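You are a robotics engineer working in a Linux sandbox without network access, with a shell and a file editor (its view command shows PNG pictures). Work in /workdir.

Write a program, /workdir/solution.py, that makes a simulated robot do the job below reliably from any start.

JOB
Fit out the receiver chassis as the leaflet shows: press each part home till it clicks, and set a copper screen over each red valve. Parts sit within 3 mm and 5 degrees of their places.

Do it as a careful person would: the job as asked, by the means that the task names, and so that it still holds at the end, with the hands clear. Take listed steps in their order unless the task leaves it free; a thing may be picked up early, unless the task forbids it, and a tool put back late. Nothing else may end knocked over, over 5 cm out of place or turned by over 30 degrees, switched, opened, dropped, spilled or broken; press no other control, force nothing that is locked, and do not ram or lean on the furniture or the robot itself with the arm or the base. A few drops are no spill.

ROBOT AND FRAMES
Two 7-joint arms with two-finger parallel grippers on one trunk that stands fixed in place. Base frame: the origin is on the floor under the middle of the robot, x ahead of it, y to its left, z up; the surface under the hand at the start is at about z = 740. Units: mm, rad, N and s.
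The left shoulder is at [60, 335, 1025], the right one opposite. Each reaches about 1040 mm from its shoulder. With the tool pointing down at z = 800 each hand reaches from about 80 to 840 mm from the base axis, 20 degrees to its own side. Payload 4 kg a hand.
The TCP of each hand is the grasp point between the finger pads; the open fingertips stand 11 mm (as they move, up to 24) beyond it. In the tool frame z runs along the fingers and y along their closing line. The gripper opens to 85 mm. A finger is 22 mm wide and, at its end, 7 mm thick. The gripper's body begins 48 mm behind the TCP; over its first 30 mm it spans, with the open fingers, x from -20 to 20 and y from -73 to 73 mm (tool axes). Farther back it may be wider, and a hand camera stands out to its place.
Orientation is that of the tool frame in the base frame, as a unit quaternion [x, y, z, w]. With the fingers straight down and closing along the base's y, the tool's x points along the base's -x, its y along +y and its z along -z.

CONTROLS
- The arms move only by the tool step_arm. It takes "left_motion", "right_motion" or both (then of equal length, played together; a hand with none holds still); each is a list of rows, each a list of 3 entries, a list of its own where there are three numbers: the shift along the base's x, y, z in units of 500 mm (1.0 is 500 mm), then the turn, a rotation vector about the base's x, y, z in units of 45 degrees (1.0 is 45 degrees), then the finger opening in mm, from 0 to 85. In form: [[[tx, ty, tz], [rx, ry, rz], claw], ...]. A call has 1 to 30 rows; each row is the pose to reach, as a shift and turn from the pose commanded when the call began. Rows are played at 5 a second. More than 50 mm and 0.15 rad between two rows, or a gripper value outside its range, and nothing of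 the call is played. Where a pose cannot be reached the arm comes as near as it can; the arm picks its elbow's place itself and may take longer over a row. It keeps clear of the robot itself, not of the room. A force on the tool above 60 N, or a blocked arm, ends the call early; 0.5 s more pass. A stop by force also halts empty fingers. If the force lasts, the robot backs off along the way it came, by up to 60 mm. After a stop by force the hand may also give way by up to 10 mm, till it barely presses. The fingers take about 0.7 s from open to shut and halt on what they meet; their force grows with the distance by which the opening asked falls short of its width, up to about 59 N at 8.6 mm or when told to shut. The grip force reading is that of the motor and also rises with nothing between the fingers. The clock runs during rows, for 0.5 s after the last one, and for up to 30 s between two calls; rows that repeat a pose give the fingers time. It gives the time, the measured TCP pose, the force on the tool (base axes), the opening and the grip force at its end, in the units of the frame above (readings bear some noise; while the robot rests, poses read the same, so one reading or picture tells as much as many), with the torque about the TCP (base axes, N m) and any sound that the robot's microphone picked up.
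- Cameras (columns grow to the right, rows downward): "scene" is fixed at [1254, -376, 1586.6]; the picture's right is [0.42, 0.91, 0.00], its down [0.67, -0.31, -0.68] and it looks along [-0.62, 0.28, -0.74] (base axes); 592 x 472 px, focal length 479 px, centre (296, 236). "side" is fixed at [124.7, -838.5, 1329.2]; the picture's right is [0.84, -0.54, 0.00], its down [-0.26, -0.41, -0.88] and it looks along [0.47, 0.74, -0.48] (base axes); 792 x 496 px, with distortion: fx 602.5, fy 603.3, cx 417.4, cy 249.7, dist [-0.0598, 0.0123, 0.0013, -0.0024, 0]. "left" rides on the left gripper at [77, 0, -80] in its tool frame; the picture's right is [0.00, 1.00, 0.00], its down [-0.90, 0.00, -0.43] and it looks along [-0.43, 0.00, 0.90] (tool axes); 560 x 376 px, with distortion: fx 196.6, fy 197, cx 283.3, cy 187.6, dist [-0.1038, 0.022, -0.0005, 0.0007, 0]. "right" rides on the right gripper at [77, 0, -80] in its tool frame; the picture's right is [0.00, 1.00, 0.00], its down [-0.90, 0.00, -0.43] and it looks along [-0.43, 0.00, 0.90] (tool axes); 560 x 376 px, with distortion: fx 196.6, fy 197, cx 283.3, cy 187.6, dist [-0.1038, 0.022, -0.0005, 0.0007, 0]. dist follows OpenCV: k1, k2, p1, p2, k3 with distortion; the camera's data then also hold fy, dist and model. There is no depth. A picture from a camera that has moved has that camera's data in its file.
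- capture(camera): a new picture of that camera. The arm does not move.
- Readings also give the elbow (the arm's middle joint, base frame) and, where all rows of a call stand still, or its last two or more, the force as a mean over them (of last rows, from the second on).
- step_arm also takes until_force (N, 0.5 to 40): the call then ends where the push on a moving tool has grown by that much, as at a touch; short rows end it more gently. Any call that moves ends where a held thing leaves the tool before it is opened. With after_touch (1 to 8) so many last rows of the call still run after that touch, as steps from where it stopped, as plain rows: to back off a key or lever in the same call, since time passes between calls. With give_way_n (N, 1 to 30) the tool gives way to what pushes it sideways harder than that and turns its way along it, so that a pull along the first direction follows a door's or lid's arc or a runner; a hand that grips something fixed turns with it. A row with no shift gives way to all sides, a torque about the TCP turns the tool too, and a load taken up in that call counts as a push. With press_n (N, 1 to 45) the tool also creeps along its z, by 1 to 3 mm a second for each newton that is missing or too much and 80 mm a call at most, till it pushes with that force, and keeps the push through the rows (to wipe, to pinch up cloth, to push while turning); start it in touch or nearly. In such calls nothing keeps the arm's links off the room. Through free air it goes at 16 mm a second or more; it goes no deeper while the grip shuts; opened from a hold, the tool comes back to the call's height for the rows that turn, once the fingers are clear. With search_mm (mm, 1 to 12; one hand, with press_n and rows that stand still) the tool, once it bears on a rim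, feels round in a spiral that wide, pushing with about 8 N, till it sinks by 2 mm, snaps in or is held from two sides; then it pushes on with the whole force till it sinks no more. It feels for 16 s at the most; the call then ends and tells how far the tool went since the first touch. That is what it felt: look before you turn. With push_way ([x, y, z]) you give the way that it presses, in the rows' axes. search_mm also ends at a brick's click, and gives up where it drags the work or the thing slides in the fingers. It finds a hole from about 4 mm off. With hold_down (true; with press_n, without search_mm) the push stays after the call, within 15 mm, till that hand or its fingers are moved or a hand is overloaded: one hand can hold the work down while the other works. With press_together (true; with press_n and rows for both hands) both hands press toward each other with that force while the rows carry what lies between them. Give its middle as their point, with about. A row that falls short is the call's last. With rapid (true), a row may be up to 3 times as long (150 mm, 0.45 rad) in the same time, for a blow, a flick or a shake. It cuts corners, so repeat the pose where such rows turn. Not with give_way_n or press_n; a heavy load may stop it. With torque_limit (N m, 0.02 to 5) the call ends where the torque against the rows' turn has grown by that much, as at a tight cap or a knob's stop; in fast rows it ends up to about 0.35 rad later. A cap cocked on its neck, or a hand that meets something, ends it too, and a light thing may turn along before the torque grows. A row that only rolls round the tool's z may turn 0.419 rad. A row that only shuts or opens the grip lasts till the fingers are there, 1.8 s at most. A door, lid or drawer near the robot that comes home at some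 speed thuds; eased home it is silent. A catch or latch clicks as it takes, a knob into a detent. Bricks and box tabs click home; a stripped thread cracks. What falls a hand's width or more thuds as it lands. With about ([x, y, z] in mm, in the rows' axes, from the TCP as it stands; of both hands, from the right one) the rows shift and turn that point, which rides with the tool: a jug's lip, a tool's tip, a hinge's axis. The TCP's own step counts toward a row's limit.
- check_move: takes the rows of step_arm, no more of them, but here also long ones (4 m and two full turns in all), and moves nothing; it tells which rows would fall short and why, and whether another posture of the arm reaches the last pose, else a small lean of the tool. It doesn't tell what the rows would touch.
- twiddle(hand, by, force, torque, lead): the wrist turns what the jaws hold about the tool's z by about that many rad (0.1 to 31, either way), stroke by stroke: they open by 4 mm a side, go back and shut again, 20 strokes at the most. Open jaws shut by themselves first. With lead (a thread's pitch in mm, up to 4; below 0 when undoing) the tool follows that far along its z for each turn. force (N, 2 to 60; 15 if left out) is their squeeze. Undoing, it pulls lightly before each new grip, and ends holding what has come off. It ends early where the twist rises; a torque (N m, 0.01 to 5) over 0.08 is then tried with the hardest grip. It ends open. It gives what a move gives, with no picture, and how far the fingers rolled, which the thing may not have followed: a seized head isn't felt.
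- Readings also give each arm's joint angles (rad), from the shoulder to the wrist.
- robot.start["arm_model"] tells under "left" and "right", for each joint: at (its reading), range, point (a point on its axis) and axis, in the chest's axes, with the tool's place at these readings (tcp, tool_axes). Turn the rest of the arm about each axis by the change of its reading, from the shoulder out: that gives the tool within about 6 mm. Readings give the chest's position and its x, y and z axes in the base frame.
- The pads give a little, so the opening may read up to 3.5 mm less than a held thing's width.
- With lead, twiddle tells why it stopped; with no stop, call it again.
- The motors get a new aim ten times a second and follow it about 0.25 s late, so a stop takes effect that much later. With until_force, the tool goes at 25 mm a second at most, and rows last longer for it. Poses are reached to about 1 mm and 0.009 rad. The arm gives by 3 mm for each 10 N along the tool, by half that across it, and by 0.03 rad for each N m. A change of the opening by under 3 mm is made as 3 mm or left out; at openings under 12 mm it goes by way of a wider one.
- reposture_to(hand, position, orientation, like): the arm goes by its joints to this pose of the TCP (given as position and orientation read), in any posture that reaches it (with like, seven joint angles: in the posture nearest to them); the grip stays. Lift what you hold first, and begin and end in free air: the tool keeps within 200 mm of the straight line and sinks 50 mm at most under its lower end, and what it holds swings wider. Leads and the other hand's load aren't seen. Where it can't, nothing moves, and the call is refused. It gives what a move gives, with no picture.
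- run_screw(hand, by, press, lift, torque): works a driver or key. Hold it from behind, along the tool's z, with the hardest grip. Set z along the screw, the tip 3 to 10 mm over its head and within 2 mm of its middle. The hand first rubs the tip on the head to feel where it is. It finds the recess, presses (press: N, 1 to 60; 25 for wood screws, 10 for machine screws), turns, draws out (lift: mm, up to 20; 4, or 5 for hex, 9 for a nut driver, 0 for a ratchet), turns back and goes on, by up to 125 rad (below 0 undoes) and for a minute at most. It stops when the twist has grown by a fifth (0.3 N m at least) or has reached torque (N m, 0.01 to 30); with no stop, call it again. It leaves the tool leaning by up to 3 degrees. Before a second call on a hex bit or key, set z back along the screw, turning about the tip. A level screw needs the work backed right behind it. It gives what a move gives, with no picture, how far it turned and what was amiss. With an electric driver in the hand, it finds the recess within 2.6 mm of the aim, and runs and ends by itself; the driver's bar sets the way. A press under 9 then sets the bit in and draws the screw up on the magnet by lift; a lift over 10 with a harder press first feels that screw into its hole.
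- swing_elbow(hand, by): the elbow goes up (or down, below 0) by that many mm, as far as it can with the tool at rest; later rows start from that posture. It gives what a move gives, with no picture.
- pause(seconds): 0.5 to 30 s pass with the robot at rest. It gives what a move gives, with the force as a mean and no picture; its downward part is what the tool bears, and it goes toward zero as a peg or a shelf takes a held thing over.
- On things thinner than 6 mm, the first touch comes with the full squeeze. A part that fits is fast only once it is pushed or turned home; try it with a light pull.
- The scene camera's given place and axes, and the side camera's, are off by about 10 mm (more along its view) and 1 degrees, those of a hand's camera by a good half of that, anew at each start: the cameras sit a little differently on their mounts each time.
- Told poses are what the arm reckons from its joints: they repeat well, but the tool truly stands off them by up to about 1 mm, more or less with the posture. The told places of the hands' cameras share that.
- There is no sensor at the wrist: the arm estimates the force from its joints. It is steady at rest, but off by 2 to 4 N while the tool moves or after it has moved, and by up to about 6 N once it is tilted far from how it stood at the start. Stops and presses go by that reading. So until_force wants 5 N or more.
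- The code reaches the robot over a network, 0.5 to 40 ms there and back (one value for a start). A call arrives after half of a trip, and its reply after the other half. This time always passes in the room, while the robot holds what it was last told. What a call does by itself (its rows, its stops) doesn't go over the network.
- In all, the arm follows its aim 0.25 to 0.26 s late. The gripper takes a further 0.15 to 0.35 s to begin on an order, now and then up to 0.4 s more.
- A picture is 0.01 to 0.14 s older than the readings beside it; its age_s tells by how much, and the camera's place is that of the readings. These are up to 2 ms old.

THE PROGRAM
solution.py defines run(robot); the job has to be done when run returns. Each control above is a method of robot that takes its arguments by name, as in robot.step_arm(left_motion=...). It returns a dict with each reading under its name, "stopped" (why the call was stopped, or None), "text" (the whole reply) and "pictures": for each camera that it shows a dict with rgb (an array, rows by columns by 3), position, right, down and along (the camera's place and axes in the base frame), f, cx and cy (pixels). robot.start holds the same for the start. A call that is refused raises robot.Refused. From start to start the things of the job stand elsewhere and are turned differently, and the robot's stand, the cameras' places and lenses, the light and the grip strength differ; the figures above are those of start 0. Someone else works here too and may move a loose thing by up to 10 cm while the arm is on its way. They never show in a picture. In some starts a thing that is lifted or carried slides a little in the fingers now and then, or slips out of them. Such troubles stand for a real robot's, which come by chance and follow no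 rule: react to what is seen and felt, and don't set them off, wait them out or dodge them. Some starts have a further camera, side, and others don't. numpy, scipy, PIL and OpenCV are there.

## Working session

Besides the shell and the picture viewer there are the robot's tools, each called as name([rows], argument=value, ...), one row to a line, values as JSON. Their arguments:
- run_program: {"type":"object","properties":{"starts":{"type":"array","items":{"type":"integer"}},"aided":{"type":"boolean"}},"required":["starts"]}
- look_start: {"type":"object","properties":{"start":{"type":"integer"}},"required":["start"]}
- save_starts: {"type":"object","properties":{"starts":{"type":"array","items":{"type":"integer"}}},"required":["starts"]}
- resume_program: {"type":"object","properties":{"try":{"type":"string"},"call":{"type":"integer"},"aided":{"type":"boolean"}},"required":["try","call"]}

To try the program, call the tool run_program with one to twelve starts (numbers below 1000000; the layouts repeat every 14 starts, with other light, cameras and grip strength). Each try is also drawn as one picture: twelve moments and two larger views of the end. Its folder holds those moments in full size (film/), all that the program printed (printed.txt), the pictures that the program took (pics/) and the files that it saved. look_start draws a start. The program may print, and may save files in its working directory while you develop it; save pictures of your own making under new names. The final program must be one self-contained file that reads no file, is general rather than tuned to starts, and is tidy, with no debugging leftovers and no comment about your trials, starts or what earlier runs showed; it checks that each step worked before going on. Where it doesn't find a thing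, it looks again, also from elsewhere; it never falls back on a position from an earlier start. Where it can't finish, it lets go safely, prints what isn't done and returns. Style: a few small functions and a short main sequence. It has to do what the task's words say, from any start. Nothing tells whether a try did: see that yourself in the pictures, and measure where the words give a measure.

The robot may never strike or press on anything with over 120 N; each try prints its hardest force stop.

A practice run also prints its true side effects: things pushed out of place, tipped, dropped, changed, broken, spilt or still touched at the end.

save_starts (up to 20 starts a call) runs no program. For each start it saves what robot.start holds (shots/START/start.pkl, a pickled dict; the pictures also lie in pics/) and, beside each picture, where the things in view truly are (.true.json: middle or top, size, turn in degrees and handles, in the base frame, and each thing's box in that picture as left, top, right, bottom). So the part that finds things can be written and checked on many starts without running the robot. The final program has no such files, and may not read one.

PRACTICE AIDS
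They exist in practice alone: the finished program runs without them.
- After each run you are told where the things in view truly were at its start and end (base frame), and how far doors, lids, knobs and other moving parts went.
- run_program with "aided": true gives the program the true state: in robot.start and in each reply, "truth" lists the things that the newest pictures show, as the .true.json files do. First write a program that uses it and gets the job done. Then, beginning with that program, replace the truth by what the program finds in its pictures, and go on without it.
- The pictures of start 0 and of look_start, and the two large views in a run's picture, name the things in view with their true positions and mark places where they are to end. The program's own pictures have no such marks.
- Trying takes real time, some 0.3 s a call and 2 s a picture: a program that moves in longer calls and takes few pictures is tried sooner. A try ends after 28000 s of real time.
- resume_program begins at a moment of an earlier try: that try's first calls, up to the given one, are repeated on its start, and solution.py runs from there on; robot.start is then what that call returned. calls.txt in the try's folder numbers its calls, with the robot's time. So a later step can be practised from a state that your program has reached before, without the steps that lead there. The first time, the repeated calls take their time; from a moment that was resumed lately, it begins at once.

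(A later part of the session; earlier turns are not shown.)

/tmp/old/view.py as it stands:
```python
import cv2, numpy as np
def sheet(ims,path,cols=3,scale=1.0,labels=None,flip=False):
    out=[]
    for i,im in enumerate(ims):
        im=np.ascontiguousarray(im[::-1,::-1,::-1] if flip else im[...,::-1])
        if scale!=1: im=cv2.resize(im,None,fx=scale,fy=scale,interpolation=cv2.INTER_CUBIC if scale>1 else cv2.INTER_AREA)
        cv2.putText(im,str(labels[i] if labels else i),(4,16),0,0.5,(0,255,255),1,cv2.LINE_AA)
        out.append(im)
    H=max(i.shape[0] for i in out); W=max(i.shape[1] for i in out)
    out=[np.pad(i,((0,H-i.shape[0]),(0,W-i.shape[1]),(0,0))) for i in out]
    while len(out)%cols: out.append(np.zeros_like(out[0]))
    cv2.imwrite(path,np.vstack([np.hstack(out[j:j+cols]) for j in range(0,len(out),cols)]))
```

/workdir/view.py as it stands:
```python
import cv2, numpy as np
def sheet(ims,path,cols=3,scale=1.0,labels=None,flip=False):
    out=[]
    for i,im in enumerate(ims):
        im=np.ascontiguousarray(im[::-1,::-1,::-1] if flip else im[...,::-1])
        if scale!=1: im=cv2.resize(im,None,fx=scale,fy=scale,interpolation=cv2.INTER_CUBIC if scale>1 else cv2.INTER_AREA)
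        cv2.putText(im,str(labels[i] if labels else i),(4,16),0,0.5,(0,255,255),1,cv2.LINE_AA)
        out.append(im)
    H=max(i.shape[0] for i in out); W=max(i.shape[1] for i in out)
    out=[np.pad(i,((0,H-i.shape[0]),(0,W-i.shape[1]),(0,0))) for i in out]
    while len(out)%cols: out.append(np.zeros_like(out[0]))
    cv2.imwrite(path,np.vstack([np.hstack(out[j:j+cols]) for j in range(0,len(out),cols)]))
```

```bash
cd /workdir && cat src/k_act.py
```

```text
from j_look import *
from contextlib import suppress
from x_dev import only, spoil, drop

# ------------------------------------------------------------------ handling


def hover(arm, scene, part, tool, lift, balls):
    """Brings the hand above a tool pose."""
    joints, cost = postures(arm.hand, tool[None], lift)
    choices = easiest([raised(tool, lift)], joints, cost + 0.4 * np.abs(joints - arm.joints).max(-1))
    if not travel(arm, choices, balls, scene.obstacles(part, arm.hand)):
        raise Mishap('the hand did not get there')


def rise(arm, height):
    """Straight up, slowly at first; it goes on where a part slips out."""
    top = raised(arm.aim, height)
    if not (arm.move(raised(arm.aim, 14), step=4) and arm.move(top, step=15)) and 'left the tool' in arm.stopped:
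        arm.move(top, step=10, until_force=10)


def bear(arm, tool, push, tare):
    """Bears down, giving way to side loads, till this force is reached or the part clicks or yields too far."""
    inward, deepest = level(heading(shoulder(arm.hand) - tool[:3, 3])), 8.
    for _ in range(16):
        force, miss = arm.force - tare, tool[:3, 3] - arm.pose[:3, 3]
        if force[2] > 20:
            deepest = min(deepest, max(miss[2], -1) + 2.5)
        if arm.clicked or force[2] > push - 1 or miss[2] > deepest:
            break
        aside = (0.5 * (force - np.clip(force, -1.5, 1.5)) + 0.4 * miss) * [1, 1, 0]
        arm.move(pose(aside + min(5, 1 + 0.55 * (push - force[2])) * (0.25 * inward - UP)) @ arm.aim, step=3)
        note('    bear', push, 'CLICK' if arm.clicked else '', arm.pose[:3, 3] - tool[:3, 3], arm.force - tare, arm.aim[:3, 3] - tool[:3, 3], np.degrees(Rotation.from_matrix(arm.pose[:3, :3] @ tool[:3, :3].T).as_rotvec()))  # dev
    return arm.pose[2, 3] - tool[2, 3]


def ease(arm, tool):
    """Takes the load off the hand where it is."""
    arm.move(pose(arm.pose[:3, 3], tool[:3, :3]), step=6)
    note('    bear', 0, 'CLICK' if arm.clicked else '', arm.pose[:3, 3] - tool[:3, 3], arm.force, arm.aim[:3, 3] - tool[:3, 3], np.degrees(Rotation.from_matrix(arm.pose[:3, :3] @ tool[:3, :3].T).as_rotvec()))  # dev


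def touch_down(arm, tool, clear):
    """Down toward a tool pose, slowly over the last stretch, till the hand meets something; gives the idle force reading."""
    tare = arm.force
    if arm.move(raised(tool, clear), step=10, until_force=8):
        tare = arm.force
        arm.move(raised(tool, -4), step=2.5, until_force=6)
    note('  down', 'CLICK' if arm.clicked else '', arm.pose[:3, 3] - tool[:3, 3], arm.force - tare, tare, arm.width)  # dev
    return tare


def holding(arm, move):
    return arm.loaded and move.width - 3 < arm.width < move.width + 2.5


def roomiest(tool, balls, prisms):
    """The tool pose, shifted along the closing line where a finger would be in a tight spot, and the room that it has."""
    shifts = grid([0], np.linspace(-4, 4, 9), [0])
    room = clearance(tool @ pose(shifts), balls, prisms, 1.5)
    best = (room - 0.3 * norm(shifts)).argmax()
    return tool @ pose(shifts[best]), room[best]


def reach_in(arm, tool, slack):
    """Lowers the open fingers round a part, giving way where they brush something; False if they do not get there."""
    aim = tool
    for _ in range(4):
        arrived = arm.move(aim, step=4, until_force=7)
        _, aside, short = miss = point(inv(aim), arm.pose[:3, 3])
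        if arrived or norm(miss) < slack:
            return True
        note('  blocked', miss, arm.force)  # dev
        aim = aim @ pose([0, aside + 2 * np.sign(aside), 0])
        if abs(aside) < 1.5 or norm(aim[:3, 3] - tool[:3, 3]) > 15:
            break
        arm.move(aim @ pose((short - 2) * UP), step=4)
    arm.move(backed(aim), step=10)
    return False


def grip(arm, scene, move, slack):
    """Goes to the part, looks at it closely, takes it and lifts it; the fingers may be held off their aim by the slack."""
    part, opening = move.part, move.width + 2 * FINGER_GAP
    balls, prisms = gripper_balls(opening), scene.obstacles(part)
    arm.move(claw=opening)
    hover(arm, scene, None, move.start @ move.grasp, hover_height(part.kind, move.start, prisms), balls)
    views = [see(arm)]
    if not arm.move(backed(move.start @ move.grasp), step=10, until_force=12):
        raise Mishap('something is in the way')
    part.pose = look_closely(scene, part, move.start, views + [see(arm)])
    tool, room = roomiest(part.pose @ move.grasp, balls, prisms)
    if room < min(clearance(move.start @ move.grasp, balls, prisms) - 2.5, 0):
        raise Mishap('no room for the fingers')
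    arm.move(backed(tool))
    if not reach_in(arm, tool, slack):
        scene.snags.append(tool)
        raise Mishap('the fingers met something')
    arm.move(claw=max(move.width - 13, 0), rest=4)
    note('  width', arm.width, arm.pose[:3, 3] - tool[:3, 3], arm.force)  # dev
    if not holding(arm, move):
        if not arm.loaded:
            scene.parts.remove(part)
            scene.blanks.append(part)
        arm.move(claw=max(opening, arm.width + 4), rest=4)
        raise Mishap('the fingers did not close on the part')
    arm.carrying = True
    arm.move(raised(arm.aim, 14), step=4)


def skim(arm, scene, part, choices, balls):
    """Carries a part low over the table and away from its edge, to above one of the choices; gives that one, or None."""
    inward = scene.chassis[:3, 0] * np.clip(170 - scene.inland(arm.pose[:3, 3]), 0, 150)
    for tool, joints in choices:
        route = low_route(arm.hand, arm.joints, polish(arm.hand, raised(tool, 35), joints), inward, balls, scene.obstacles(part, arm.hand))
        if route:
            now, first, last = forward(arm.hand, np.array([arm.joints, route[0], route[-1]]))[:, 2, 3]
            note('  skim', len(route) - 1, first - now, last - tool[2, 3])  # dev
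            if first < now + 2 or arm.move(raised(arm.aim, first - now), step=15):
                drop(arm, part, route)  # dev
                if follow(arm, route, raised(tool, last - tool[2, 3])):
                    return tool
            if arm.stopped:
                raise Mishap('the part slipped or met something')
    return None


def carry(arm, scene, move, goal):
    """Takes the held part to above the goal, turned as suits the arm best; gives the goal so turned."""
    part, kind = move.part, move.part.kind
    prisms = scene.obstacles(part, arm.hand)
    lift, tools = hover_height(kind, goal, prisms), rolls(kind, goal) @ move.grasp
    joints, cost = postures(arm.hand, tools, lift)
    cost = way_costs(arm.hand, kind, goal, move.grasp[None], move.width, prisms).T + cost - cost.min(1, keepdims=True, initial=99)
    choices = easiest(tools, joints, cost + 0.4 * np.abs(joints - arm.joints).max(-1))
    if not (holding(arm, move) and choices):
        raise Mishap('the way to its goal is barred' if holding(arm, move) else 'the part slipped')
    balls = np.r_[gripper_balls(move.width), kind.balls(inv(move.grasp))]
    tool = skim(arm, scene, part, choices, balls)
    if tool is None:
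        note('  HIGH ROUTE')  # dev
        tool = choices[0][0]
        rise(arm, hover_height(kind, arm.pose @ inv(move.grasp), prisms))
        hover(arm, scene, part, tool, lift, balls)
    if not holding(arm, move):
        raise Mishap('the part slipped')
    return tool @ inv(move.grasp)


def release(arm, scene, part):
    arm.carrying = False
    arm.move(claw=min(max(arm.width + 2 * FINGER_GAP, arm.claw), 85) if arm.loaded else None, rest=4)
    rise(arm, hover_height(part.kind, part.pose, scene.obstacles(part)))


def lay_down(arm, scene, move, goal):
    """Carries the held part to a resting pose, lowers it until it rests there, and lets go."""
    goal = carry(arm, scene, move, goal)
    tool = goal @ move.grasp
    touch_down(arm, tool, 15)
    ease(arm, tool)
    move.part.pose = goal
    release(arm, scene, move.part)


def feel_for_socket(arm, tool):
    """Feels round on the rim; gives the tool pose over the socket, or None with the hand back on the rim."""
    ease(arm, tool)
    found = not arm.move(rest=4, press_n=12, search_mm=5, push_way=[0, 0, -1]) and 'it sank' in arm.stopped
    note('  search', 'CLICK' if arm.clicked else '', arm.pose[:3, 3] - tool[:3, 3], arm.force, arm.stopped[:160] if arm.stopped else None)  # dev
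    if found or arm.clicked:
        return pose(np.r_[arm.pose[:2, 3], tool[2, 3]], tool[:3, :3])
    height = arm.pose[2, 3] - tool[2, 3]
    arm.move(raised(tool, height + 2), step=3)
    return None


def insert(arm, tool, place):
    """Lowers the held part into or over its socket and presses it home; False if it does not go in."""
    entry, screen, arm.clicked = place.rim - place.seat, place.kind is SCREEN, False
    tare = touch_down(arm, tool, (RED.length if screen else entry) + 10)
    touched = arm.pose[2, 3] - tool[2, 3]
    if not arm.loaded or touched > entry + 20:
        return False
    height = bear(arm, tool, 12, tare)
    inside = height < max(entry - 3, touched - 2.5)
    for attempt in range(2):
        if not (inside or arm.clicked):
            found = feel_for_socket(arm, tool)
            tool, inside = tool if found is None else found, found is not None
        if not arm.loaded:
            return False
        height = bear(arm, tool, 8 if screen else 42, tare)
        if arm.clicked or height < 3 or attempt:
            break
        inside = False
    ease(arm, tool)
    return arm.clicked or inside or height < 3


def reach_over(arm, scene, part, grasps, opening, cost):
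    """Brings the hand above a part in its socket, in the grasp and roll that suit best; gives that tool pose."""
    tools = rolls(part.kind, part.pose) @ grasps[:, None]
    cost = cost(tools) + angle_between(tools[..., :3, 1], arm.pose[:3, 1]) / 3
    cost += way_costs(arm.hand, part.kind, part.pose, grasps, opening - 2 * FINGER_GAP, scene.obstacles(part, arm.hand))
    if cost.min() == np.inf:
        raise Mishap('no room for the fingers at the socket')
    tool = tools[np.unravel_index(cost.argmin(), cost.shape)]
    arm.move(claw=opening, rest=3)
    hover(arm, scene, None, tool, hover_height(part.kind, part.pose, scene.obstacles(part)), gripper_balls(opening))
    return tool


def slant(tools):
    return angle_between(tools[..., :3, 2], -UP)


def press_top(arm, scene, part):
    """Presses on a part that stands in its socket, with the closed fingertips."""
    slants = np.radians([0, 15, -15, 30, -30])
    grasps = pose(part.kind.length * UP, turn_y(np.pi - slants)) @ pose(np.outer(np.sign(slants), [-9, 0, 0]) - fingertip(0) * UP)
    tool = reach_over(arm, scene, part, grasps, 0., lambda tools: 5 * slant(tools))
    bear(arm, tool, 49, touch_down(arm, tool, 14))
    ease(arm, tool)
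    rise(arm, hover_height(part.kind, part.pose, scene.obstacles(part)))


def straighten(arm, scene, part, lean):
    """Stands a leaning valve upright by closing the fingers on it along its lean."""
    grasps, weakness, width = side_grasps(part.kind)
    tool = reach_over(arm, scene, part, grasps, min(width + 2 * (FINGER_GAP + norm(lean) * part.kind.length), 70),
                      lambda tools: weakness[:, None] + 2 * slant(tools) + 12 * (1 - np.abs(tools[..., :3, 1] @ unit(lean))))
    if arm.move(tool, step=5, until_force=7):
        tare, arm.clicked = arm.force, False
        arm.move(claw=width - 13, rest=4)
        bear(arm, tool, 15, tare)
        ease(arm, tool)
        note('  straighten', arm.width, arm.pose[:3, 3] - tool[:3, 3], arm.force, tool[:3, 1] @ unit(lean), 'CLICK' if arm.clicked else '')  # dev
    release(arm, scene, part)


def true_up(arm, scene, part, views):
    """Looks at a fitted part from three more sides, and straightens it if it is a valve that leans."""
    for _ in range(3):
        lean = seat_lean(scene, part, views + view_spot(arm, scene, part.middle))
        if part.fit < 0.25 or norm(lean) < 0.055:
            return
        with suppress(Mishap):
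            straighten(arm, scene, part, lean)
        views = [see(arm)]


def inspect(arm, scene, part):
    """Checks that the chassis has not shifted and that a part stands upright in its socket."""
    views = [see(arm)]
    if scene.shifted_chassis(views) is not None:
        follow_chassis(arm, scene)
    if norm(seat_lean(scene, part, views)) > 0.05 or part.fit < 0.35:
        true_up(arm, scene, part, views)
    if part.fit < 0.25:
        raise Misfit('the part is not seen at its place')


def install(arm, scene, move, place):
    """Carries the held part to its place, seats it there and checks it."""
    part = move.part
    goal = carry(arm, scene, move, move.goal)
    above = arm.aim
    if not insert(arm, goal @ move.grasp, place):
        rise(arm, above[2, 3] - arm.aim[2, 3])
        raise Misfit('the part did not go in')
    spoil(arm, part, goal)  # dev
    part.pose = goal
    release(arm, scene, part)
    for _ in range(2):
        if not arm.clicked and part.kind is not SCREEN:
            press_top(arm, scene, part)
    if not arm.clicked and part.kind is not SCREEN:
        raise Misfit('the part did not click')
    part.place = place
    inspect(arm, scene, part)


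def let_go(arm, scene, move):
    """Frees the hand after a mishap; what it still holds is set down first."""
    part = move.part
    for goal in (resting_poses([arm.hand], scene, part, arm.pose[:3, 3]) + [move.start]) if holding(arm, move) else []:
        with suppress(Mishap):
            return lay_down(arm, scene, move, goal)
    if arm.carrying:
        arm.carrying, part.pose = False, arm.pose @ inv(move.grasp)
        scene.lost[part.kind] = part.middle
    if arm.loaded:
        arm.move(raised(arm.pose, TABLE - arm.pose[2, 3]), step=5, until_force=6)
        arm.move(claw=min(arm.width + 2 * FINGER_GAP, 85), rest=4)
    rise(arm, max(TABLE + 130 - arm.pose[2, 3], 15))


def perform(arms, scene, move, place):
    """Carries out one move, which ends in the place if one is given; then finds the part again unless it is seated."""
    arm, part = use(arms, scene, move.hand), move.part
    try:
        grip(arm, scene, move, (2.5 if place else 5) + scene.setbacks / 2)
        if place:
            return install(arm, scene, move, place)
        lay_down(arm, scene, move, move.goal)
        scene.detours += 1
    except Mishap as mishap:
        note('  MISHAP', mishap)  # dev
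        print(f'{part.kind.name}: {mishap}')
        scene.setbacks, part.place = scene.setbacks + 1, None
        let_go(arm, scene, move)
        if isinstance(mishap, Misfit):
            follow_chassis(arm, scene)
    find_again(arms, scene, part)


def advance(arms, scene, place):
    """Makes the next move toward filling a place."""
    hands, goal = working_hands(arms), scene.seat(place)
    if scene.setbacks < 3 or not any(part.kind is place.kind for part in scene.loose()):
        look_everywhere(arms, scene, place.kind)
    parts = scene.occupants(place)[:1] or [part for part in scene.loose() if part.kind is place.kind]
    move = next_move(hands, scene, parts, goal if parts[0].kind is place.kind else None) if parts else None
    if move:
        note(move.part.kind.name, move.hand, 'fit' if move.goal is goal else 'detour', move.part.middle, 'axis', move.start[:3, 2] * 10, 'angle', np.degrees(np.arccos(-move.grasp[2, 2])) * np.sign(move.grasp[2, 0] + 1e-6), move.grasp[:3, 3], move.cost)  # dev
        return perform(arms, scene, move, place if move.goal is goal else None)
    note('NO MOVE', place.kind.name, [part.middle for part in parts])  # dev
    scene.setbacks, scene.snags = scene.setbacks + (1 if scene.snags else 4), []
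    for part in parts:
        find_again(arms, scene, part)


def fill(arms, scene, place):
    """Gets a part of the right kind into a place; a screen only once its valve is in."""
    scene.setbacks, scene.detours, scene.snags = 0, 0, []
    ready = all(scene.fitted(other) for other in PLACES[:PLACES.index(place)] if other.at == place.at)
    ready = ready and only(PLACES.index(place))  # dev
    while ready and scene.setbacks < 12 and not scene.fitted(place):
        try:
            advance(arms, scene, place)
        except Mishap as mishap:
            note('  MISHAP outside', mishap)  # dev
            print(f'{place.kind.name}: {mishap}')
            scene.setbacks += 2


def review(arms, scene):
    """Checks once more that the valves without a screen stand upright."""
    for part in scene.parts:
        if part.place and part.kind in (GOLD, CLEAR):
            with suppress(Mishap):
                true_up(nearest_arm(arms, scene, part.middle), scene, part, [])


def run(robot):
    arms = {hand: Arm(robot, hand) for hand in SIDE}
    try:
        scene = explore(robot, arms)
    except Mishap as mishap:
        return print(f'Nothing was fitted: {mishap}.')
    for place in PLACES + PLACES:
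        fill(arms, scene, place)
    review(arms, scene)
    for arm in arms.values():
        park(arm, scene.uncharted())
    undone = [place.kind.name for place in PLACES if not scene.fitted(place)]
    print('Not fitted: ' + ', '.join(undone) + '.' if undone else 'All parts are fitted.')
    note('done', undone)  # dev
```

```bash
cd /workdir && cat src/h_scene.py
```

```text
from g_parts import *

# --------------------------------------------------------------------- scene

TRAY_TOP = 748.
TRAY_HALF = np.array([150., 110.])
TRAY_RINGS = {1: [(100, 75, 19), (100, 0, 19), (5, 75, 19), (-90, 75, 19), (5, -75, 19)],
              -1: [(100, 0, 19), (100, -75, 19), (-89, 75, 12), (-89, -74, 10)]}
LEAFLET_HALF, LEAFLET_DEPTH, LEAFLET_SLOPE = 210., 152., 1.7
CHASSIS_BLOCKS = [((-5, 0), (100, 175), 0.), ((62, 122), (17, 38), 55.), ((62, 122), (26, 24), 50.)]
GOOD_FIT, POOR_FIT = 0.65, 0.48


class Place:
    """Where a part belongs: x and y on the chassis, the height of its seat, and its socket's height and width."""

    def __init__(self, kind, x, y, rim, width, seat=0.):
        self.kind, self.at, self.rim, self.width, self.seat = kind, (x, y), rim, width, seat


STEPS = [  # as the leaflet numbers them, from 2 to 10
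    [Place(LARGE_KNOB, -67, 78, 16, 12, 3), Place(SMALL_KNOB, -67, 10, 16, 12, 3), Place(SMALL_KNOB, -67, -46.2, 16, 12, 3)],
    [Place(FUSE, -67, -150, 14, 18), Place(LAMP, -67, -100, 10, 21)],
    [Place(CAPACITOR, 65, -30, 8, 37), Place(CAPACITOR, 65, -90, 8, 37)],
    [Place(CAN, 0, 30, 6.3, 50), Place(CAN, 0, -90, 6.3, 50)],
    [Place(BLUE, -67, 150, 9, 36), Place(GREEN, 0, 150, 9, 36)],
    [Place(RED, 0, 90, 9, 36), Place(RED, 0, -30, 9, 36)],
    [Place(SCREEN, 0, 90, 9, 36), Place(SCREEN, 0, -30, 9, 36)],
    [Place(GOLD, 0, -150, 9, 36)],
    [Place(CLEAR, 65, 30, 9, 36), Place(CLEAR, 65, -150, 9, 36)]]
PLACES = sum(STEPS, [])
UPRIGHT_ONLY = (CAN, LARGE_KNOB, SMALL_KNOB)


class Part:
    """A part and where it was last seen."""

    def __init__(self, kind, T):
        self.kind, self.pose, self.place, self.fit = kind, T, None, 0.

    @property
    def middle(self):
        return point(self.pose, self.kind.middle)

    @property
    def corners(self):
        return apply(self.pose, self.kind.hull)

    @property
    def askew(self):
        """Whether it rests in such a way that its pose is hard to tell."""
        return abs(self.pose[2, 2]) < 0.97 and (self.kind is CAN or abs(self.pose[2, 2]) > 0.25)

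    def prism(self):
        axis, radius = self.pose[:3, 2], self.kind.radius
        upright = abs(axis[2]) > 0.97
        frame = on_table(*self.middle[:2], heading(self.pose[:3, 0] if upright and self.kind.square else axis), 0.)
        rounding = 0. if self.kind.square else radius * axis[2] ** 2
        half = np.array([self.kind.length / 2 * norm(axis[:2]) + radius * abs(axis[2]), radius])
        return prism(frame, 0, 0, self.corners[:, 2].max(), half - rounding, rounding)


def end_over_end(kind):
    return pose(2 * kind.middle, turn_y(np.pi))


def share(views, colours, points):
    """The chance that the points have one of the colours, as a mean over the views that show them."""
    total, count = 0., 1e-6
    for view in views:
        pixels, weight = view.project(points), 1e5 / norm(points - view.eye) ** 2
        total = total + weight * sum(view.lookup(view.chances[COLOUR_INDEX[colour]], pixels) / 255 for colour in colours)
        count = count + weight * view.lookup(view.clear, pixels)
    return total / (count + 0.1)


def fit_board(views, guesses, colour, edge, outward):
    """The level pose that has the colour on the inner side of a board's edge, and wood on the outer side."""
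    def score(poses):
        inner, outer = (apply(poses, np.vstack([edge + side * d * outward for d in (3, 9)])) for side in (-1, 1))
        return (share(views, [colour], inner) * share(views, ['wood'], outer)).mean(-1)
    best = evolve(score, guesses, np.array([5., 5., 0.]), 0.03 * UP, rounds=4)
    return best if score(best) > 0.1 else None


class Scene:
    """All that is known of the table."""

    def __init__(self, chassis):
        self.chassis, self.parts, self.trays, self.leaflet, self.table = chassis, [], {}, None, None
        self.busy_hand, self.setbacks, self.detours = None, 0, 0
        self.snags, self.blanks, self.lost = [], [], {}  # blocked grasps, empty grips, and where parts fell

    def uncharted(self, hand=None):
        """Obstacles to keep clear of where it is not known what stands there."""
        return self.obstacles(None, hand) + [prism(np.eye(4), 0, 0, TRAY_TOP + 90, (3000, 3000))]

    def chart(self, views):
        """Finds the table's outline, the trays and the leaflet."""
        cells = apply(self.chassis, grid(np.arange(-400, 500, 8), np.arange(-800, 800, 8), [TABLE - CHASSIS_TOP]))
        wood = (share(views, ['wood', 'tray'], cells) > 0.6).reshape(-1, 200).astype(np.uint8)
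        labels = cv2.connectedComponents(cv2.morphologyEx(wood, cv2.MORPH_OPEN, np.ones((5, 5))))[1].ravel()
        self.table = cv2.convexHull(np.float32(cells[(labels > 0) & (np.bincount(labels)[labels] > 300), :2]))
        along = np.linspace(-0.9, 0.9, 7)
        rim = np.r_[grid([-1, 1], along, [0]), grid(along, [-1, 1], [0])]
        for side in (1, -1):
            guess = self.chassis @ pose([0, 340 * side, TRAY_TOP - CHASSIS_TOP])
            near = sorted(views, key=lambda view: norm(view.eye - guess[:3, 3]))[:4]
            tray = fit_board(near, around(guess, 72, 9, np.arange(-16, 17, 4)), 'tray', rim * [*TRAY_HALF, 0], np.trunc(rim))
            if tray is not None:
                self.trays[side] = tray
        rise = unit(np.array([1, 0, LEAFLET_SLOPE]))
        rim = np.r_[grid([0], np.linspace(-0.95, 0.95, 15)), grid([20, 50, 80, 110], [-1, 1])]
        edge = rim[:, :1] * rise + rim[:, 1:] * [0, LEAFLET_HALF, 0]
        guess = self.chassis @ pose([220, 0, TABLE - CHASSIS_TOP])
        near = sorted(views, key=lambda view: norm(view.eye - guess[:3, 3]))[:8]
        self.leaflet = fit_board(near, around(guess, 63, 9, np.arange(-16, 17, 4)), 'white', edge,
                                 np.where(rim[:, :1] > 0, rim[:, 1:] * [0, 1, 0], [-1, 0, 0]))

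    def inland(self, points):
        """How far points lie within the table's outline."""
        corners = self.table[:, 0]
        sides = unit(np.roll(corners, -1, 0) - corners)
        return ((points[..., None, :2] - corners) * (sides[:, ::-1] * [-1, 1])).sum(-1).min(-1)

    def tray_edge(self, points):
        """How far points lie within a tray's outline."""
        depths = [(TRAY_HALF - np.abs(apply(inv(tray), points)[..., :2])).min(-1) for tray in self.trays.values()]
        return np.max(depths + [np.full(points.shape[:-1], -99.)], 0)

    def support(self, points):
        """Height of the table, tray or chassis under points."""
        local = apply(inv(self.chassis), points) - CHASSIS_MIDDLE
        return np.where((np.abs(local[..., :2]) < CHASSIS_HALF).all(-1), CHASSIS_TOP, np.where(self.tray_edge(points) > 0, TRAY_TOP, TABLE))

    def floor(self, spot, reach=25):
        """Lowest and highest level on which a thing can rest near a spot."""
        levels = self.support(spot + CUBE * reach)
        if self.support(spot[None]) == CHASSIS_TOP:
            return CHASSIS_TOP, CHASSIS_TOP + 30
        return levels.min(), levels[levels < CHASSIS_TOP].max(initial=TABLE)

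    def uprights(self):
        """The chassis with its transformer, and the leaflet: pairs of a prism and its corners."""
        pairs = [(prism(self.chassis, *middle, top, half), apply(self.chassis, CUBE * [*half, top / 2 + 22] + [*middle, top / 2 - 22]))
                 for middle, half, top in CHASSIS_BLOCKS]
        if self.leaflet is None:
            return pairs + [(prism(self.chassis, 290, 0, 150, (150, 280), slope=1.2), np.zeros((0, 3)))]
        half = LEAFLET_DEPTH / 2
        board = grid(np.linspace(0, LEAFLET_DEPTH, 6), np.linspace(-1, 1, 9) * LEAFLET_HALF) @ [[1, 0, LEAFLET_SLOPE], [0, 1, 0]]
        return pairs + [(prism(self.leaflet, half - 4, 0, half * LEAFLET_SLOPE, (half, LEAFLET_HALF + 5), slope=LEAFLET_SLOPE),
                         apply(self.leaflet, board))]

    def fixtures(self):
        """Prisms for the table, the robot's trunk, the chassis with its sockets, the leaflet and the trays."""
        prisms = [prism(np.eye(4), 0, 0, TABLE, (3000, 3000)), prism(np.eye(4), 0, 0, 1100, (90, 400))]
        prisms += [block for block, corners in self.uprights()]
        prisms += [prism(self.chassis, *place.at, place.rim, radius=place.width / 2) for place in PLACES]
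        for side, tray in self.trays.items():
            prisms += [prism(tray, 0, 0, 0, TRAY_HALF + 1)] + [prism(tray, x, y, 8, radius=r) for x, y, r in TRAY_RINGS[side]]
        return prisms

    def obstacles(self, skip=None, hand=None):
        idle = [prism(np.eye(4), 220, -440 * SIDE[hand], 1500, radius=150)] if hand else []
        return self.fixtures() + idle + [part.prism() for part in self.parts if part is not skip]

    def loose(self):
        return [part for part in self.parts if part.place is None]

    def missing(self):
        """The kinds of the parts that have not been found, once for each."""
        needed, known = [place.kind for place in PLACES], [part.kind for part in self.parts]
        return [kind for kind in KINDS for _ in range(needed.count(kind) - known.count(kind))]

    def seat(self, place):
        return self.chassis @ pose([*place.at, place.seat])

    def fitted(self, place):
        return any(part.place is place for part in self.parts)

    def occupants(self, place):
        """The loose parts that are in the way at a place."""
        axis = apply(self.seat(place), np.linspace(0, place.kind.length, 12)[:, None] * UP)
        return [part for part in self.loose() if distances(axis, [part.prism()]).min() < place.kind.radius - 2]

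    def shifted_chassis(self, views):
        """The pose of the chassis if the views show that it has shifted, else None."""
        views = [view.without(part.corners for part in self.parts) for view in views]
        moved = fit_sockets(views, close_to(self.chassis), 1000)
        before, after = (sum(len(agreeing_edges(view, T)[0]) for view in views) for T in (self.chassis, moved))
        shift = norm(apply(moved, WALL_FOOT) - apply(self.chassis, WALL_FOOT)).max()
        note('  chassis', moved[:3, 3] - self.chassis[:3, 3], shift, before, after)  # dev
        return moved if after > 1.3 * before + 25 and shift > 1.8 else None

    def bodies(self, skip=()):
        """All that can hide a part: the prisms, and the corners of each."""
        return zip(*self.uprights(), *[(part.prism(), part.corners) for part in self.parts if part not in skip])

    def unknown(self, view, thorough):
        """The view without all that is known; for a thorough search it keeps the chassis's top and the labels."""
        labels = [apply(tray, CUBE * [12, 48, 0] - [140, 0, 0]) for tray in self.trays.values()]
        plate = [] if self.leaflet is None else [apply(self.leaflet, grid(np.linspace(5, 230, 5), np.linspace(-215, 215, 9), [3]))]
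        chassis, *others = list(self.bodies())[1]
        view = view.without(others + plate + ([] if thorough else labels))
        beside = view.without([chassis]).clear
        if thorough:
            view.cover(beside, chassis[1::2], 1)
        view.clear &= beside
        return view

    def floorless(self, view, overhang):
        """The view without the floor, and the same with a strip left along the table's edge."""
        rays = view.rays()
        inland = self.inland(view.eye + rays * (TABLE - view.eye[2]) / np.minimum(rays[..., 2:], -0.01))
        pair = copy.copy(view), copy.copy(view)
        for each, strip in zip(pair, (0, overhang)):
            each.clear = view.clear & cv2.resize(np.uint8(inland > -strip), view.size)
        return pair

    def sight(self, view, points, skip=()):
        """The view without the things that stand before any of these points."""
        rays = points[:, None] + np.arange(8, 200, 8)[:, None] * unit(view.eye - points)[:, None]
        prisms, bodies = self.bodies(skip)
        hiding = distances(rays.reshape(-1, 3), prisms).min(0) < -1
        return view.without(corners for corners, hides in zip(bodies, hiding) if hides)

    def best_views(self, views, points, skip=()):
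        """The four views that show these points best."""
        def worth(view):
            return view.shows(points).mean() ** 2 / norm(view.eye - points.mean(0))
        views = [self.sight(view, points, skip) for view in sorted(views, key=worth)[-6:]]
        return [view for view in sorted(views, key=worth)[-4:] if worth(view) > 0]

    def settle(self, kind, T, views, skip=None, trust=0.5):
        """Refines the pose of a part at rest: level on one surface, unless it is seen to be propped on something."""
        middle, down = point(T, kind.middle), np.abs(T[2, :3] * [1, 1, 1 if kind.square else 0.8]).argmax()
        floor = np.array(self.floor(middle))

        def lean(T):
            return np.delete(T[2, :3], down) if down == 2 or kind.square else T[2, 2:3]

        def near(T):
            return (point(T, kind.middle) - middle) * trust
        free = refine(kind, T, views, lambda T: np.r_[near(T), 4 * (kind.lowest(T) - np.clip(kind.lowest(T), *floor))])
        levels = np.array(self.floor(point(free, kind.middle), 8))
        base = levels[np.abs(levels - kind.lowest(free)).argmin() if levels[0] < CHASSIS_TOP else 0]
        height = base + (kind.length / 2 if down == 2 else kind.radius)
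        flat = refine(kind, free, views, lambda T: np.r_[near(T), 7 * (point(T, kind.middle)[2] - height), 1000 * lean(T)], (3, 1.5))
        if norm(lean(free)) < 0.06 and kind.lowest(free) < base + 4:
            return flat
        propped = distances(Part(kind, free).corners, [each for each in self.obstacles(skip) if each[6] > base + 2]).min() < 4
        return free if quality(kind, free, views) > quality(kind, flat, views) + (0.02 if propped else 0.15) else flat

    def identify(self, kind, T, views, skip=None):
        """The part in this pose, settled and with its ends the right way round."""
        views = self.best_views(views, Part(kind, T).corners, [skip])
        T = self.settle(kind, T, views, skip)
        if abs(T[2, 2]) < 0.7 and kind in (BLUE, GREEN):
            flipped = self.settle(kind, T @ pose(2 * kind.grip_zone.mean() * UP, turn_y(np.pi)), views, skip)
            T = max(T, flipped, key=lambda T: quality(kind, T, views))
        part = Part(kind, T @ end_over_end(kind) if upside_down(kind, T, views) else T)
        part.fit = quality(kind, part.pose, views)
        return part

    def seeds(self, kind, views):
        """Spots where the views show a kind's main colour, each with whether the part would stand there, the likeliest first."""
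        xs, ys = (np.arange(low, high, 5.) for low, high in zip(self.table.min((0, 1)), self.table.max((0, 1))))
        cells = grid(xs, ys, [0]).reshape(len(xs), len(ys), 3)
        cells[..., 2] = self.support(cells)
        valid, seeds = (self.inland(cells) > -5) & np.any([norm(cells - view.eye) < 420 for view in views], 0), []
        for standing, height in ((False, kind.radius * (1 + kind.square)), (True, kind.length * (1 if kind.square else 0.7))):
            chance = share(views, [list(COLOURS)[kind.main]], cells + UP * height) * valid
            chance = cv2.GaussianBlur(chance, (0, 0), kind.radius / 12)
            chance -= 0.8 * cv2.GaussianBlur(chance, (0, 0), kind.radius / 2.5)
            tops = (chance == cv2.dilate(chance, np.ones((9, 9)))) & (chance > 0.05)
            seeds += [(value, cell + UP * height, standing) for value, cell in zip(chance[tops], cells[tops])]
        return [seed[1:] for seed in sorted(seeds, key=lambda seed: -seed[0])[:10]]

    def candidates(self, kind, views, thorough):
        """Parts of this kind that the views suggest, each with a fit that is lessened by what speaks against it."""
        overhang, sure = kind.length / 2 + 15, None
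        inner, outer = zip(*[self.floorless(self.unknown(view, thorough), overhang) for view in views])
        for spot, standing in self.seeds(kind, inner):
            if sure and norm(spot - sure.middle) > kind.length:
                continue
            bare, strict = (self.best_views(each, spot + CUBE * [10, 10, 5]) for each in (outer, inner))
            poses = guesses(kind, strict, spot, self.floor(spot), standing, thorough)
            if self.inland(spot) < overhang:
                poses += guesses(kind, bare, spot, self.floor(spot), standing, thorough)
            for T in poses:
                part = self.identify(kind, T, views)
                part.fit = min(part.fit, quality(kind, part.pose, bare) + 0.1 + 0.1 * thorough) - self.doubt(part, bare, thorough)
                sure = part if part.fit > GOOD_FIT else sure
                yield part

    def doubt(self, part, views, thorough):
        """What speaks against a find: poor sight, an unusual pose or an empty grip there; less where such a part fell."""
        kind, upright = part.kind, part.pose[2, 2] > 0.7
        shown = sum(view.shows(part.corners).mean() * np.clip(4.3 - norm(view.eye - part.middle) / 100, 0, 1) for view in views)
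        part.shown = shown  # dev
        return (0.5 * max(1 + 0.5 * thorough - shown, 0) + thorough * (0.15 if kind is FUSE else 0.06)
                + 0.08 * (kind in (LAMP, FUSE) if upright else kind in UPRIGHT_ONLY) + 0.03 * max(-6 - self.inland(part.middle), 0)
                + 0.15 * sum(blank.kind is kind and norm(blank.middle - part.middle) < 45 for blank in self.blanks)
                - 0.08 * (kind in self.lost and norm((self.lost[kind] - part.middle)[:2]) < 130))

    def find(self, kind, views):
        """A part of this kind that is not known yet; None if none is seen."""
        found = list(self.candidates(kind, views, False))
        if all(part.fit < GOOD_FIT for part in found):
            found += self.candidates(kind, views, True)
        return max((part for part in found if part.fit > POOR_FIT), key=lambda part: part.fit, default=None)

    def take_stock(self, views):
        """Updates the loose parts that the views show well, and looks for the missing and the doubtful ones."""
        doubtful = []
        for part in self.loose():
            plain = self.best_views(views, part.corners, [part])
            if sum(view.shows(part.corners).mean() for view in plain if norm(view.eye - part.middle) < 330) > 1.2:
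                T = self.settle(part.kind, part.pose, plain, part)
                T = T @ end_over_end(CAN) if part.kind is CAN and upside_down(CAN, T, plain) else T
                needed, part.pose, part.fit = POOR_FIT if part.fit else GOOD_FIT, T, quality(part.kind, T, plain)
                doubtful += [part] if part.fit < needed else []
        self.parts = [part for part in self.parts if part not in doubtful]
        for kind in self.missing() if views else []:
            self.parts += filter(None, [self.find(kind, views)])
        for part in doubtful:
            if part.kind in self.missing() and part.fit > POOR_FIT and all(norm(part.middle - other.middle) > 15 for other in self.parts):
                self.parts.append(part)
```

```bash
cd /workdir && export OMP_NUM_THREADS=1 OPENBLAS_NUM_THREADS=1 && ls runs | tail -12 && grep -n "close\|MISHAP\|near:\|fit \|detour\|width" runs/025_start203/log.txt | head -60 && grep -n "close\|MISHAP\|near:\|fit \|detour\|width" runs/025_start201/log.txt | head -40
```

```text
022_start132
022_start133
023_start134
023_start135
023_start136
024_start201
024_start202
024_start203
024_start204
025_start201
025_start202
025_start203
4:95#51 lamp right detour [ 557.7 -240.6  748. ] axis [10.   0.4  0. ] angle 90.00 [-20.6  -5.   16.8] 7.28
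5:138#58   close [ 1.6 -0.7 -0. ] 0.68 q 0.24 0.15 shown 1.21 was 0.53 
6:138#58   MISHAP the part is not where it was
7:156#69   near: lamp [ 557.9 -240.9  748. ] [10.   0.2  0. ] 0.64 
9:156#69 lamp right detour [ 557.9 -240.9  748. ] axis [10.   0.2  0. ] angle 90.00 [-20.6  -5.   16.8] 7.29
10:172#74   close [ 1.4 -0.1 -0. ] 2.10 q 0.26 0.16 shown 1.32 was 0.64 
11:172#74   MISHAP the part is not where it was
12:190#85   near: lamp [ 557.9 -240.9  748. ] [10.   0.2 -0. ] 0.66 
14:190#85 lamp right detour [ 557.9 -240.9  748. ] axis [10.   0.2 -0. ] angle 90.00 [-20.6  -5.   16.8] 7.58
15:204#90   close [ 0.8 -0.3  0. ] 1.90 q 0.24 0.12 shown 1.39 was 0.66 
16:204#90   MISHAP the part is not where it was
17:222#101   near: lamp [ 557.2 -240.7  748. ] [10.   0.5 -0. ] 0.65 
19:222#101 lamp right detour [ 557.2 -240.7  748. ] axis [10.   0.5 -0. ] angle 90.00 [-20.6  -5.   16.8] 8.11
20:229#106   close [ 0.3  1.3 -0. ] 0.94 q 0.71 0.69 shown 2.00 was 0.65 
21:235#109   width 33.3 [-0.   0.1 -0. ] [-0.6 -0.2  0.7]
25:270#127   near: lamp [ 589.3 -324.6  756. ] [-10.    0.2   0. ] 0.72 
27:270#127 lamp right fit [ 589.3 -324.6  756. ] axis [-10.    0.2   0. ] angle 60.00 [-21.3   0.   26.3] 6.24
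28:292#132   close [ 2.1  1.1 -0. ] 0.47 q 0.43 0.33 shown 2.00 was 0.72 
29:298#135   width 3.6 [ 0.7  0.2 -0.3] [ 1.  -2.9 -0.9]
30:300#136   MISHAP the fingers did not close on the part
31:316#147   near: lamp [ 514.4 -365.5  756. ] [-10.   -0.1  -0. ] 0.75 
33:316#147 lamp right detour [ 514.4 -365.5  756. ] axis [-10.   -0.1  -0. ] angle -90.00 [-22.1   0.   21.5] 7.15
34:329#152   close [-1.5  0.6 -0. ] 0.83 q 0.63 0.63 shown 2.00 was 0.75 
35:335#155   width 15.6 [ 0.2  0.2 -0.5] [-0.6 -0.9  0.7]
39:359#173   near: lamp [ 573.5 -552.1  748. ] [-9.2  3.9  0. ] 0.80 
41:359#173 lamp right fit [ 573.5 -552.1  748. ] axis [-9.2  3.9  0. ] angle -60.00 [-21.3   0.   26.3] 5.89
42:371#178   close [-0.2  0.5 -0. ] 0.11 q 0.79 0.78 shown 2.00 was 0.80 
43:377#181   width 15.6 [ 0.  -0.1 -0.5] [ 0.6 -1.5  0.1]
4:94#50 fuse right detour [454.1 -53.6 749. ] axis [-9.4  3.4 -0. ] angle 90.00 [-22.1   0.   33.5] 4.15
5:132#56   close [-1.1 -0.5  0. ] 0.87 q 0.42 0.30 shown 2.00 was 0.62 
6:132#56   MISHAP the part is not where it was
7:149#65   near: fuse [453.3 -53.1 749. ] [-9.5  3.1  0. ] 0.86 
9:149#65 fuse left detour [453.3 -53.1 749. ] axis [-9.5  3.1  0. ] angle -90.00 [-22.1   0.   33.5] 4.28
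10:179#77   close [-0.   0.1 -0. ] 1.73 q 0.49 0.48 shown 2.00 was 0.86 
11:185#80   width 18.1 [ 0.3 -0.3  0.1] [-0.7 -0.6  0.5]
15:212#98   near: fuse [544.9  94.7 793. ] [-9.   4.3  0. ] 0.89 
17:212#98 fuse right fit [544.9  94.7 793. ] axis [-9.   4.3  0. ] angle 30.00 [-12.3   0.   39.8] 2.49
18:232#108   close [ 2.1 -1.6  0. ] 2.30 q 0.43 0.27 shown 2.00 was 0.89 
19:232#108   MISHAP the part is not where it was
20:242#117   near: fuse [545.   94.9 793. ] [-9.1  4.1  0. ] 0.84 
22:242#117 fuse right fit [545.   94.9 793. ] axis [-9.1  4.1  0. ] angle 30.00 [-12.3   0.   42.3] 3.09
23:251#122   close [ 2.1 -1.8  0.1] 0.71 q 0.48 0.32 shown 2.00 was 0.84 
24:257#125   width 18.1 [-0.1  0.4 -0.2] [ 3.5 -3.3 -1.3]
```

```bash
cd /workdir && export OMP_NUM_THREADS=1 OPENBLAS_NUM_THREADS=1 && timeout 200 python rv.py 025_start203 close; cat rv.py
```

```text
import sys; sys.path.insert(0,'/workdir/src')
from k_act import *
import pickle,glob
from view import sheet
np.set_printoptions(suppress=True,precision=1,linewidth=200)
BY={k.name:k for k in KINDS}
def stream(p):
    out=[]
    with open(p,'rb') as f:
        while True:
            try: out.append(pickle.load(f))
            except Exception: return out
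class Run:
    def __init__(s,name):
        s.dir=glob.glob(f'/workdir/runs/{name}')[0]; s.F=stream(s.dir+'/fits.pkl'); s.P=stream(s.dir+'/pics.pkl')
    def view(s,rec,cl=True):
        n,T,tool,op,hand,wood=rec; v=View(s.P[n][0]); v.pose,v.tool,v.opening,v.hand=T,tool,op,hand; v.truth=s.P[n][1]; mask_gripper(v)
        return classify(v,wood) if cl else v
    def scene(s):
        f=s.F[0]; S=Scene(f['T']); S.trays,S.leaflet,S.table=f['scene']; S.parts=[Part(BY[n],T) for n,T in f['parts']]; return S
def draw(v,kind,T,size=200,others=(),mm=None):
    c=point(T,kind.middle); u=v.project(c); w=min(int((mm or kind.length*1.3+30)*197/norm(v.eye-c)),375)|1; s=size/w
    im=cv2.resize(cv2.getRectSubPix(np.float32(v.rgb*(1+0.5*(v.clear[...,None]==0)*np.float32([1,0,1]))),(w,w),tuple(map(float,u))),(size,size),interpolation=cv2.INTER_CUBIC)
    im=(np.clip(im/255,0,1)**.8*255).astype(np.uint8)
    for P,col in [(o,(255,80,80)) for o in others]+[(T,(0,255,255))]:
        for p in outline(kind,P,v)[1]:
            q=((p-u)*s+(size-1)/2).round().astype(int)
            if 0<=q.min() and q.max()<size: im[q[1],q[0]]=col
    return im
if __name__=='__main__':
    R=Run(sys.argv[1]); tags=sys.argv[2].split(','); t0,t1=(map(float,sys.argv[3:5]) if len(sys.argv)>3 else (0,1e9)); ims=[];lab=[]
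    for f in R.F:
        if f['tag'] in tags and t0<=f['t']<=t1:
            for r in f['views']:
                ims.append(draw(R.view(r,False),BY[f['kind']],f['T'],others=[f['nominal']] if 'nominal' in f else [f['seat']] if 'seat' in f else [])); lab.append(f"{f['t']:.0f} {f['tag']}")
    sheet(ims,'tmp/a.png',min(8,len(ims)),labels=lab)
```

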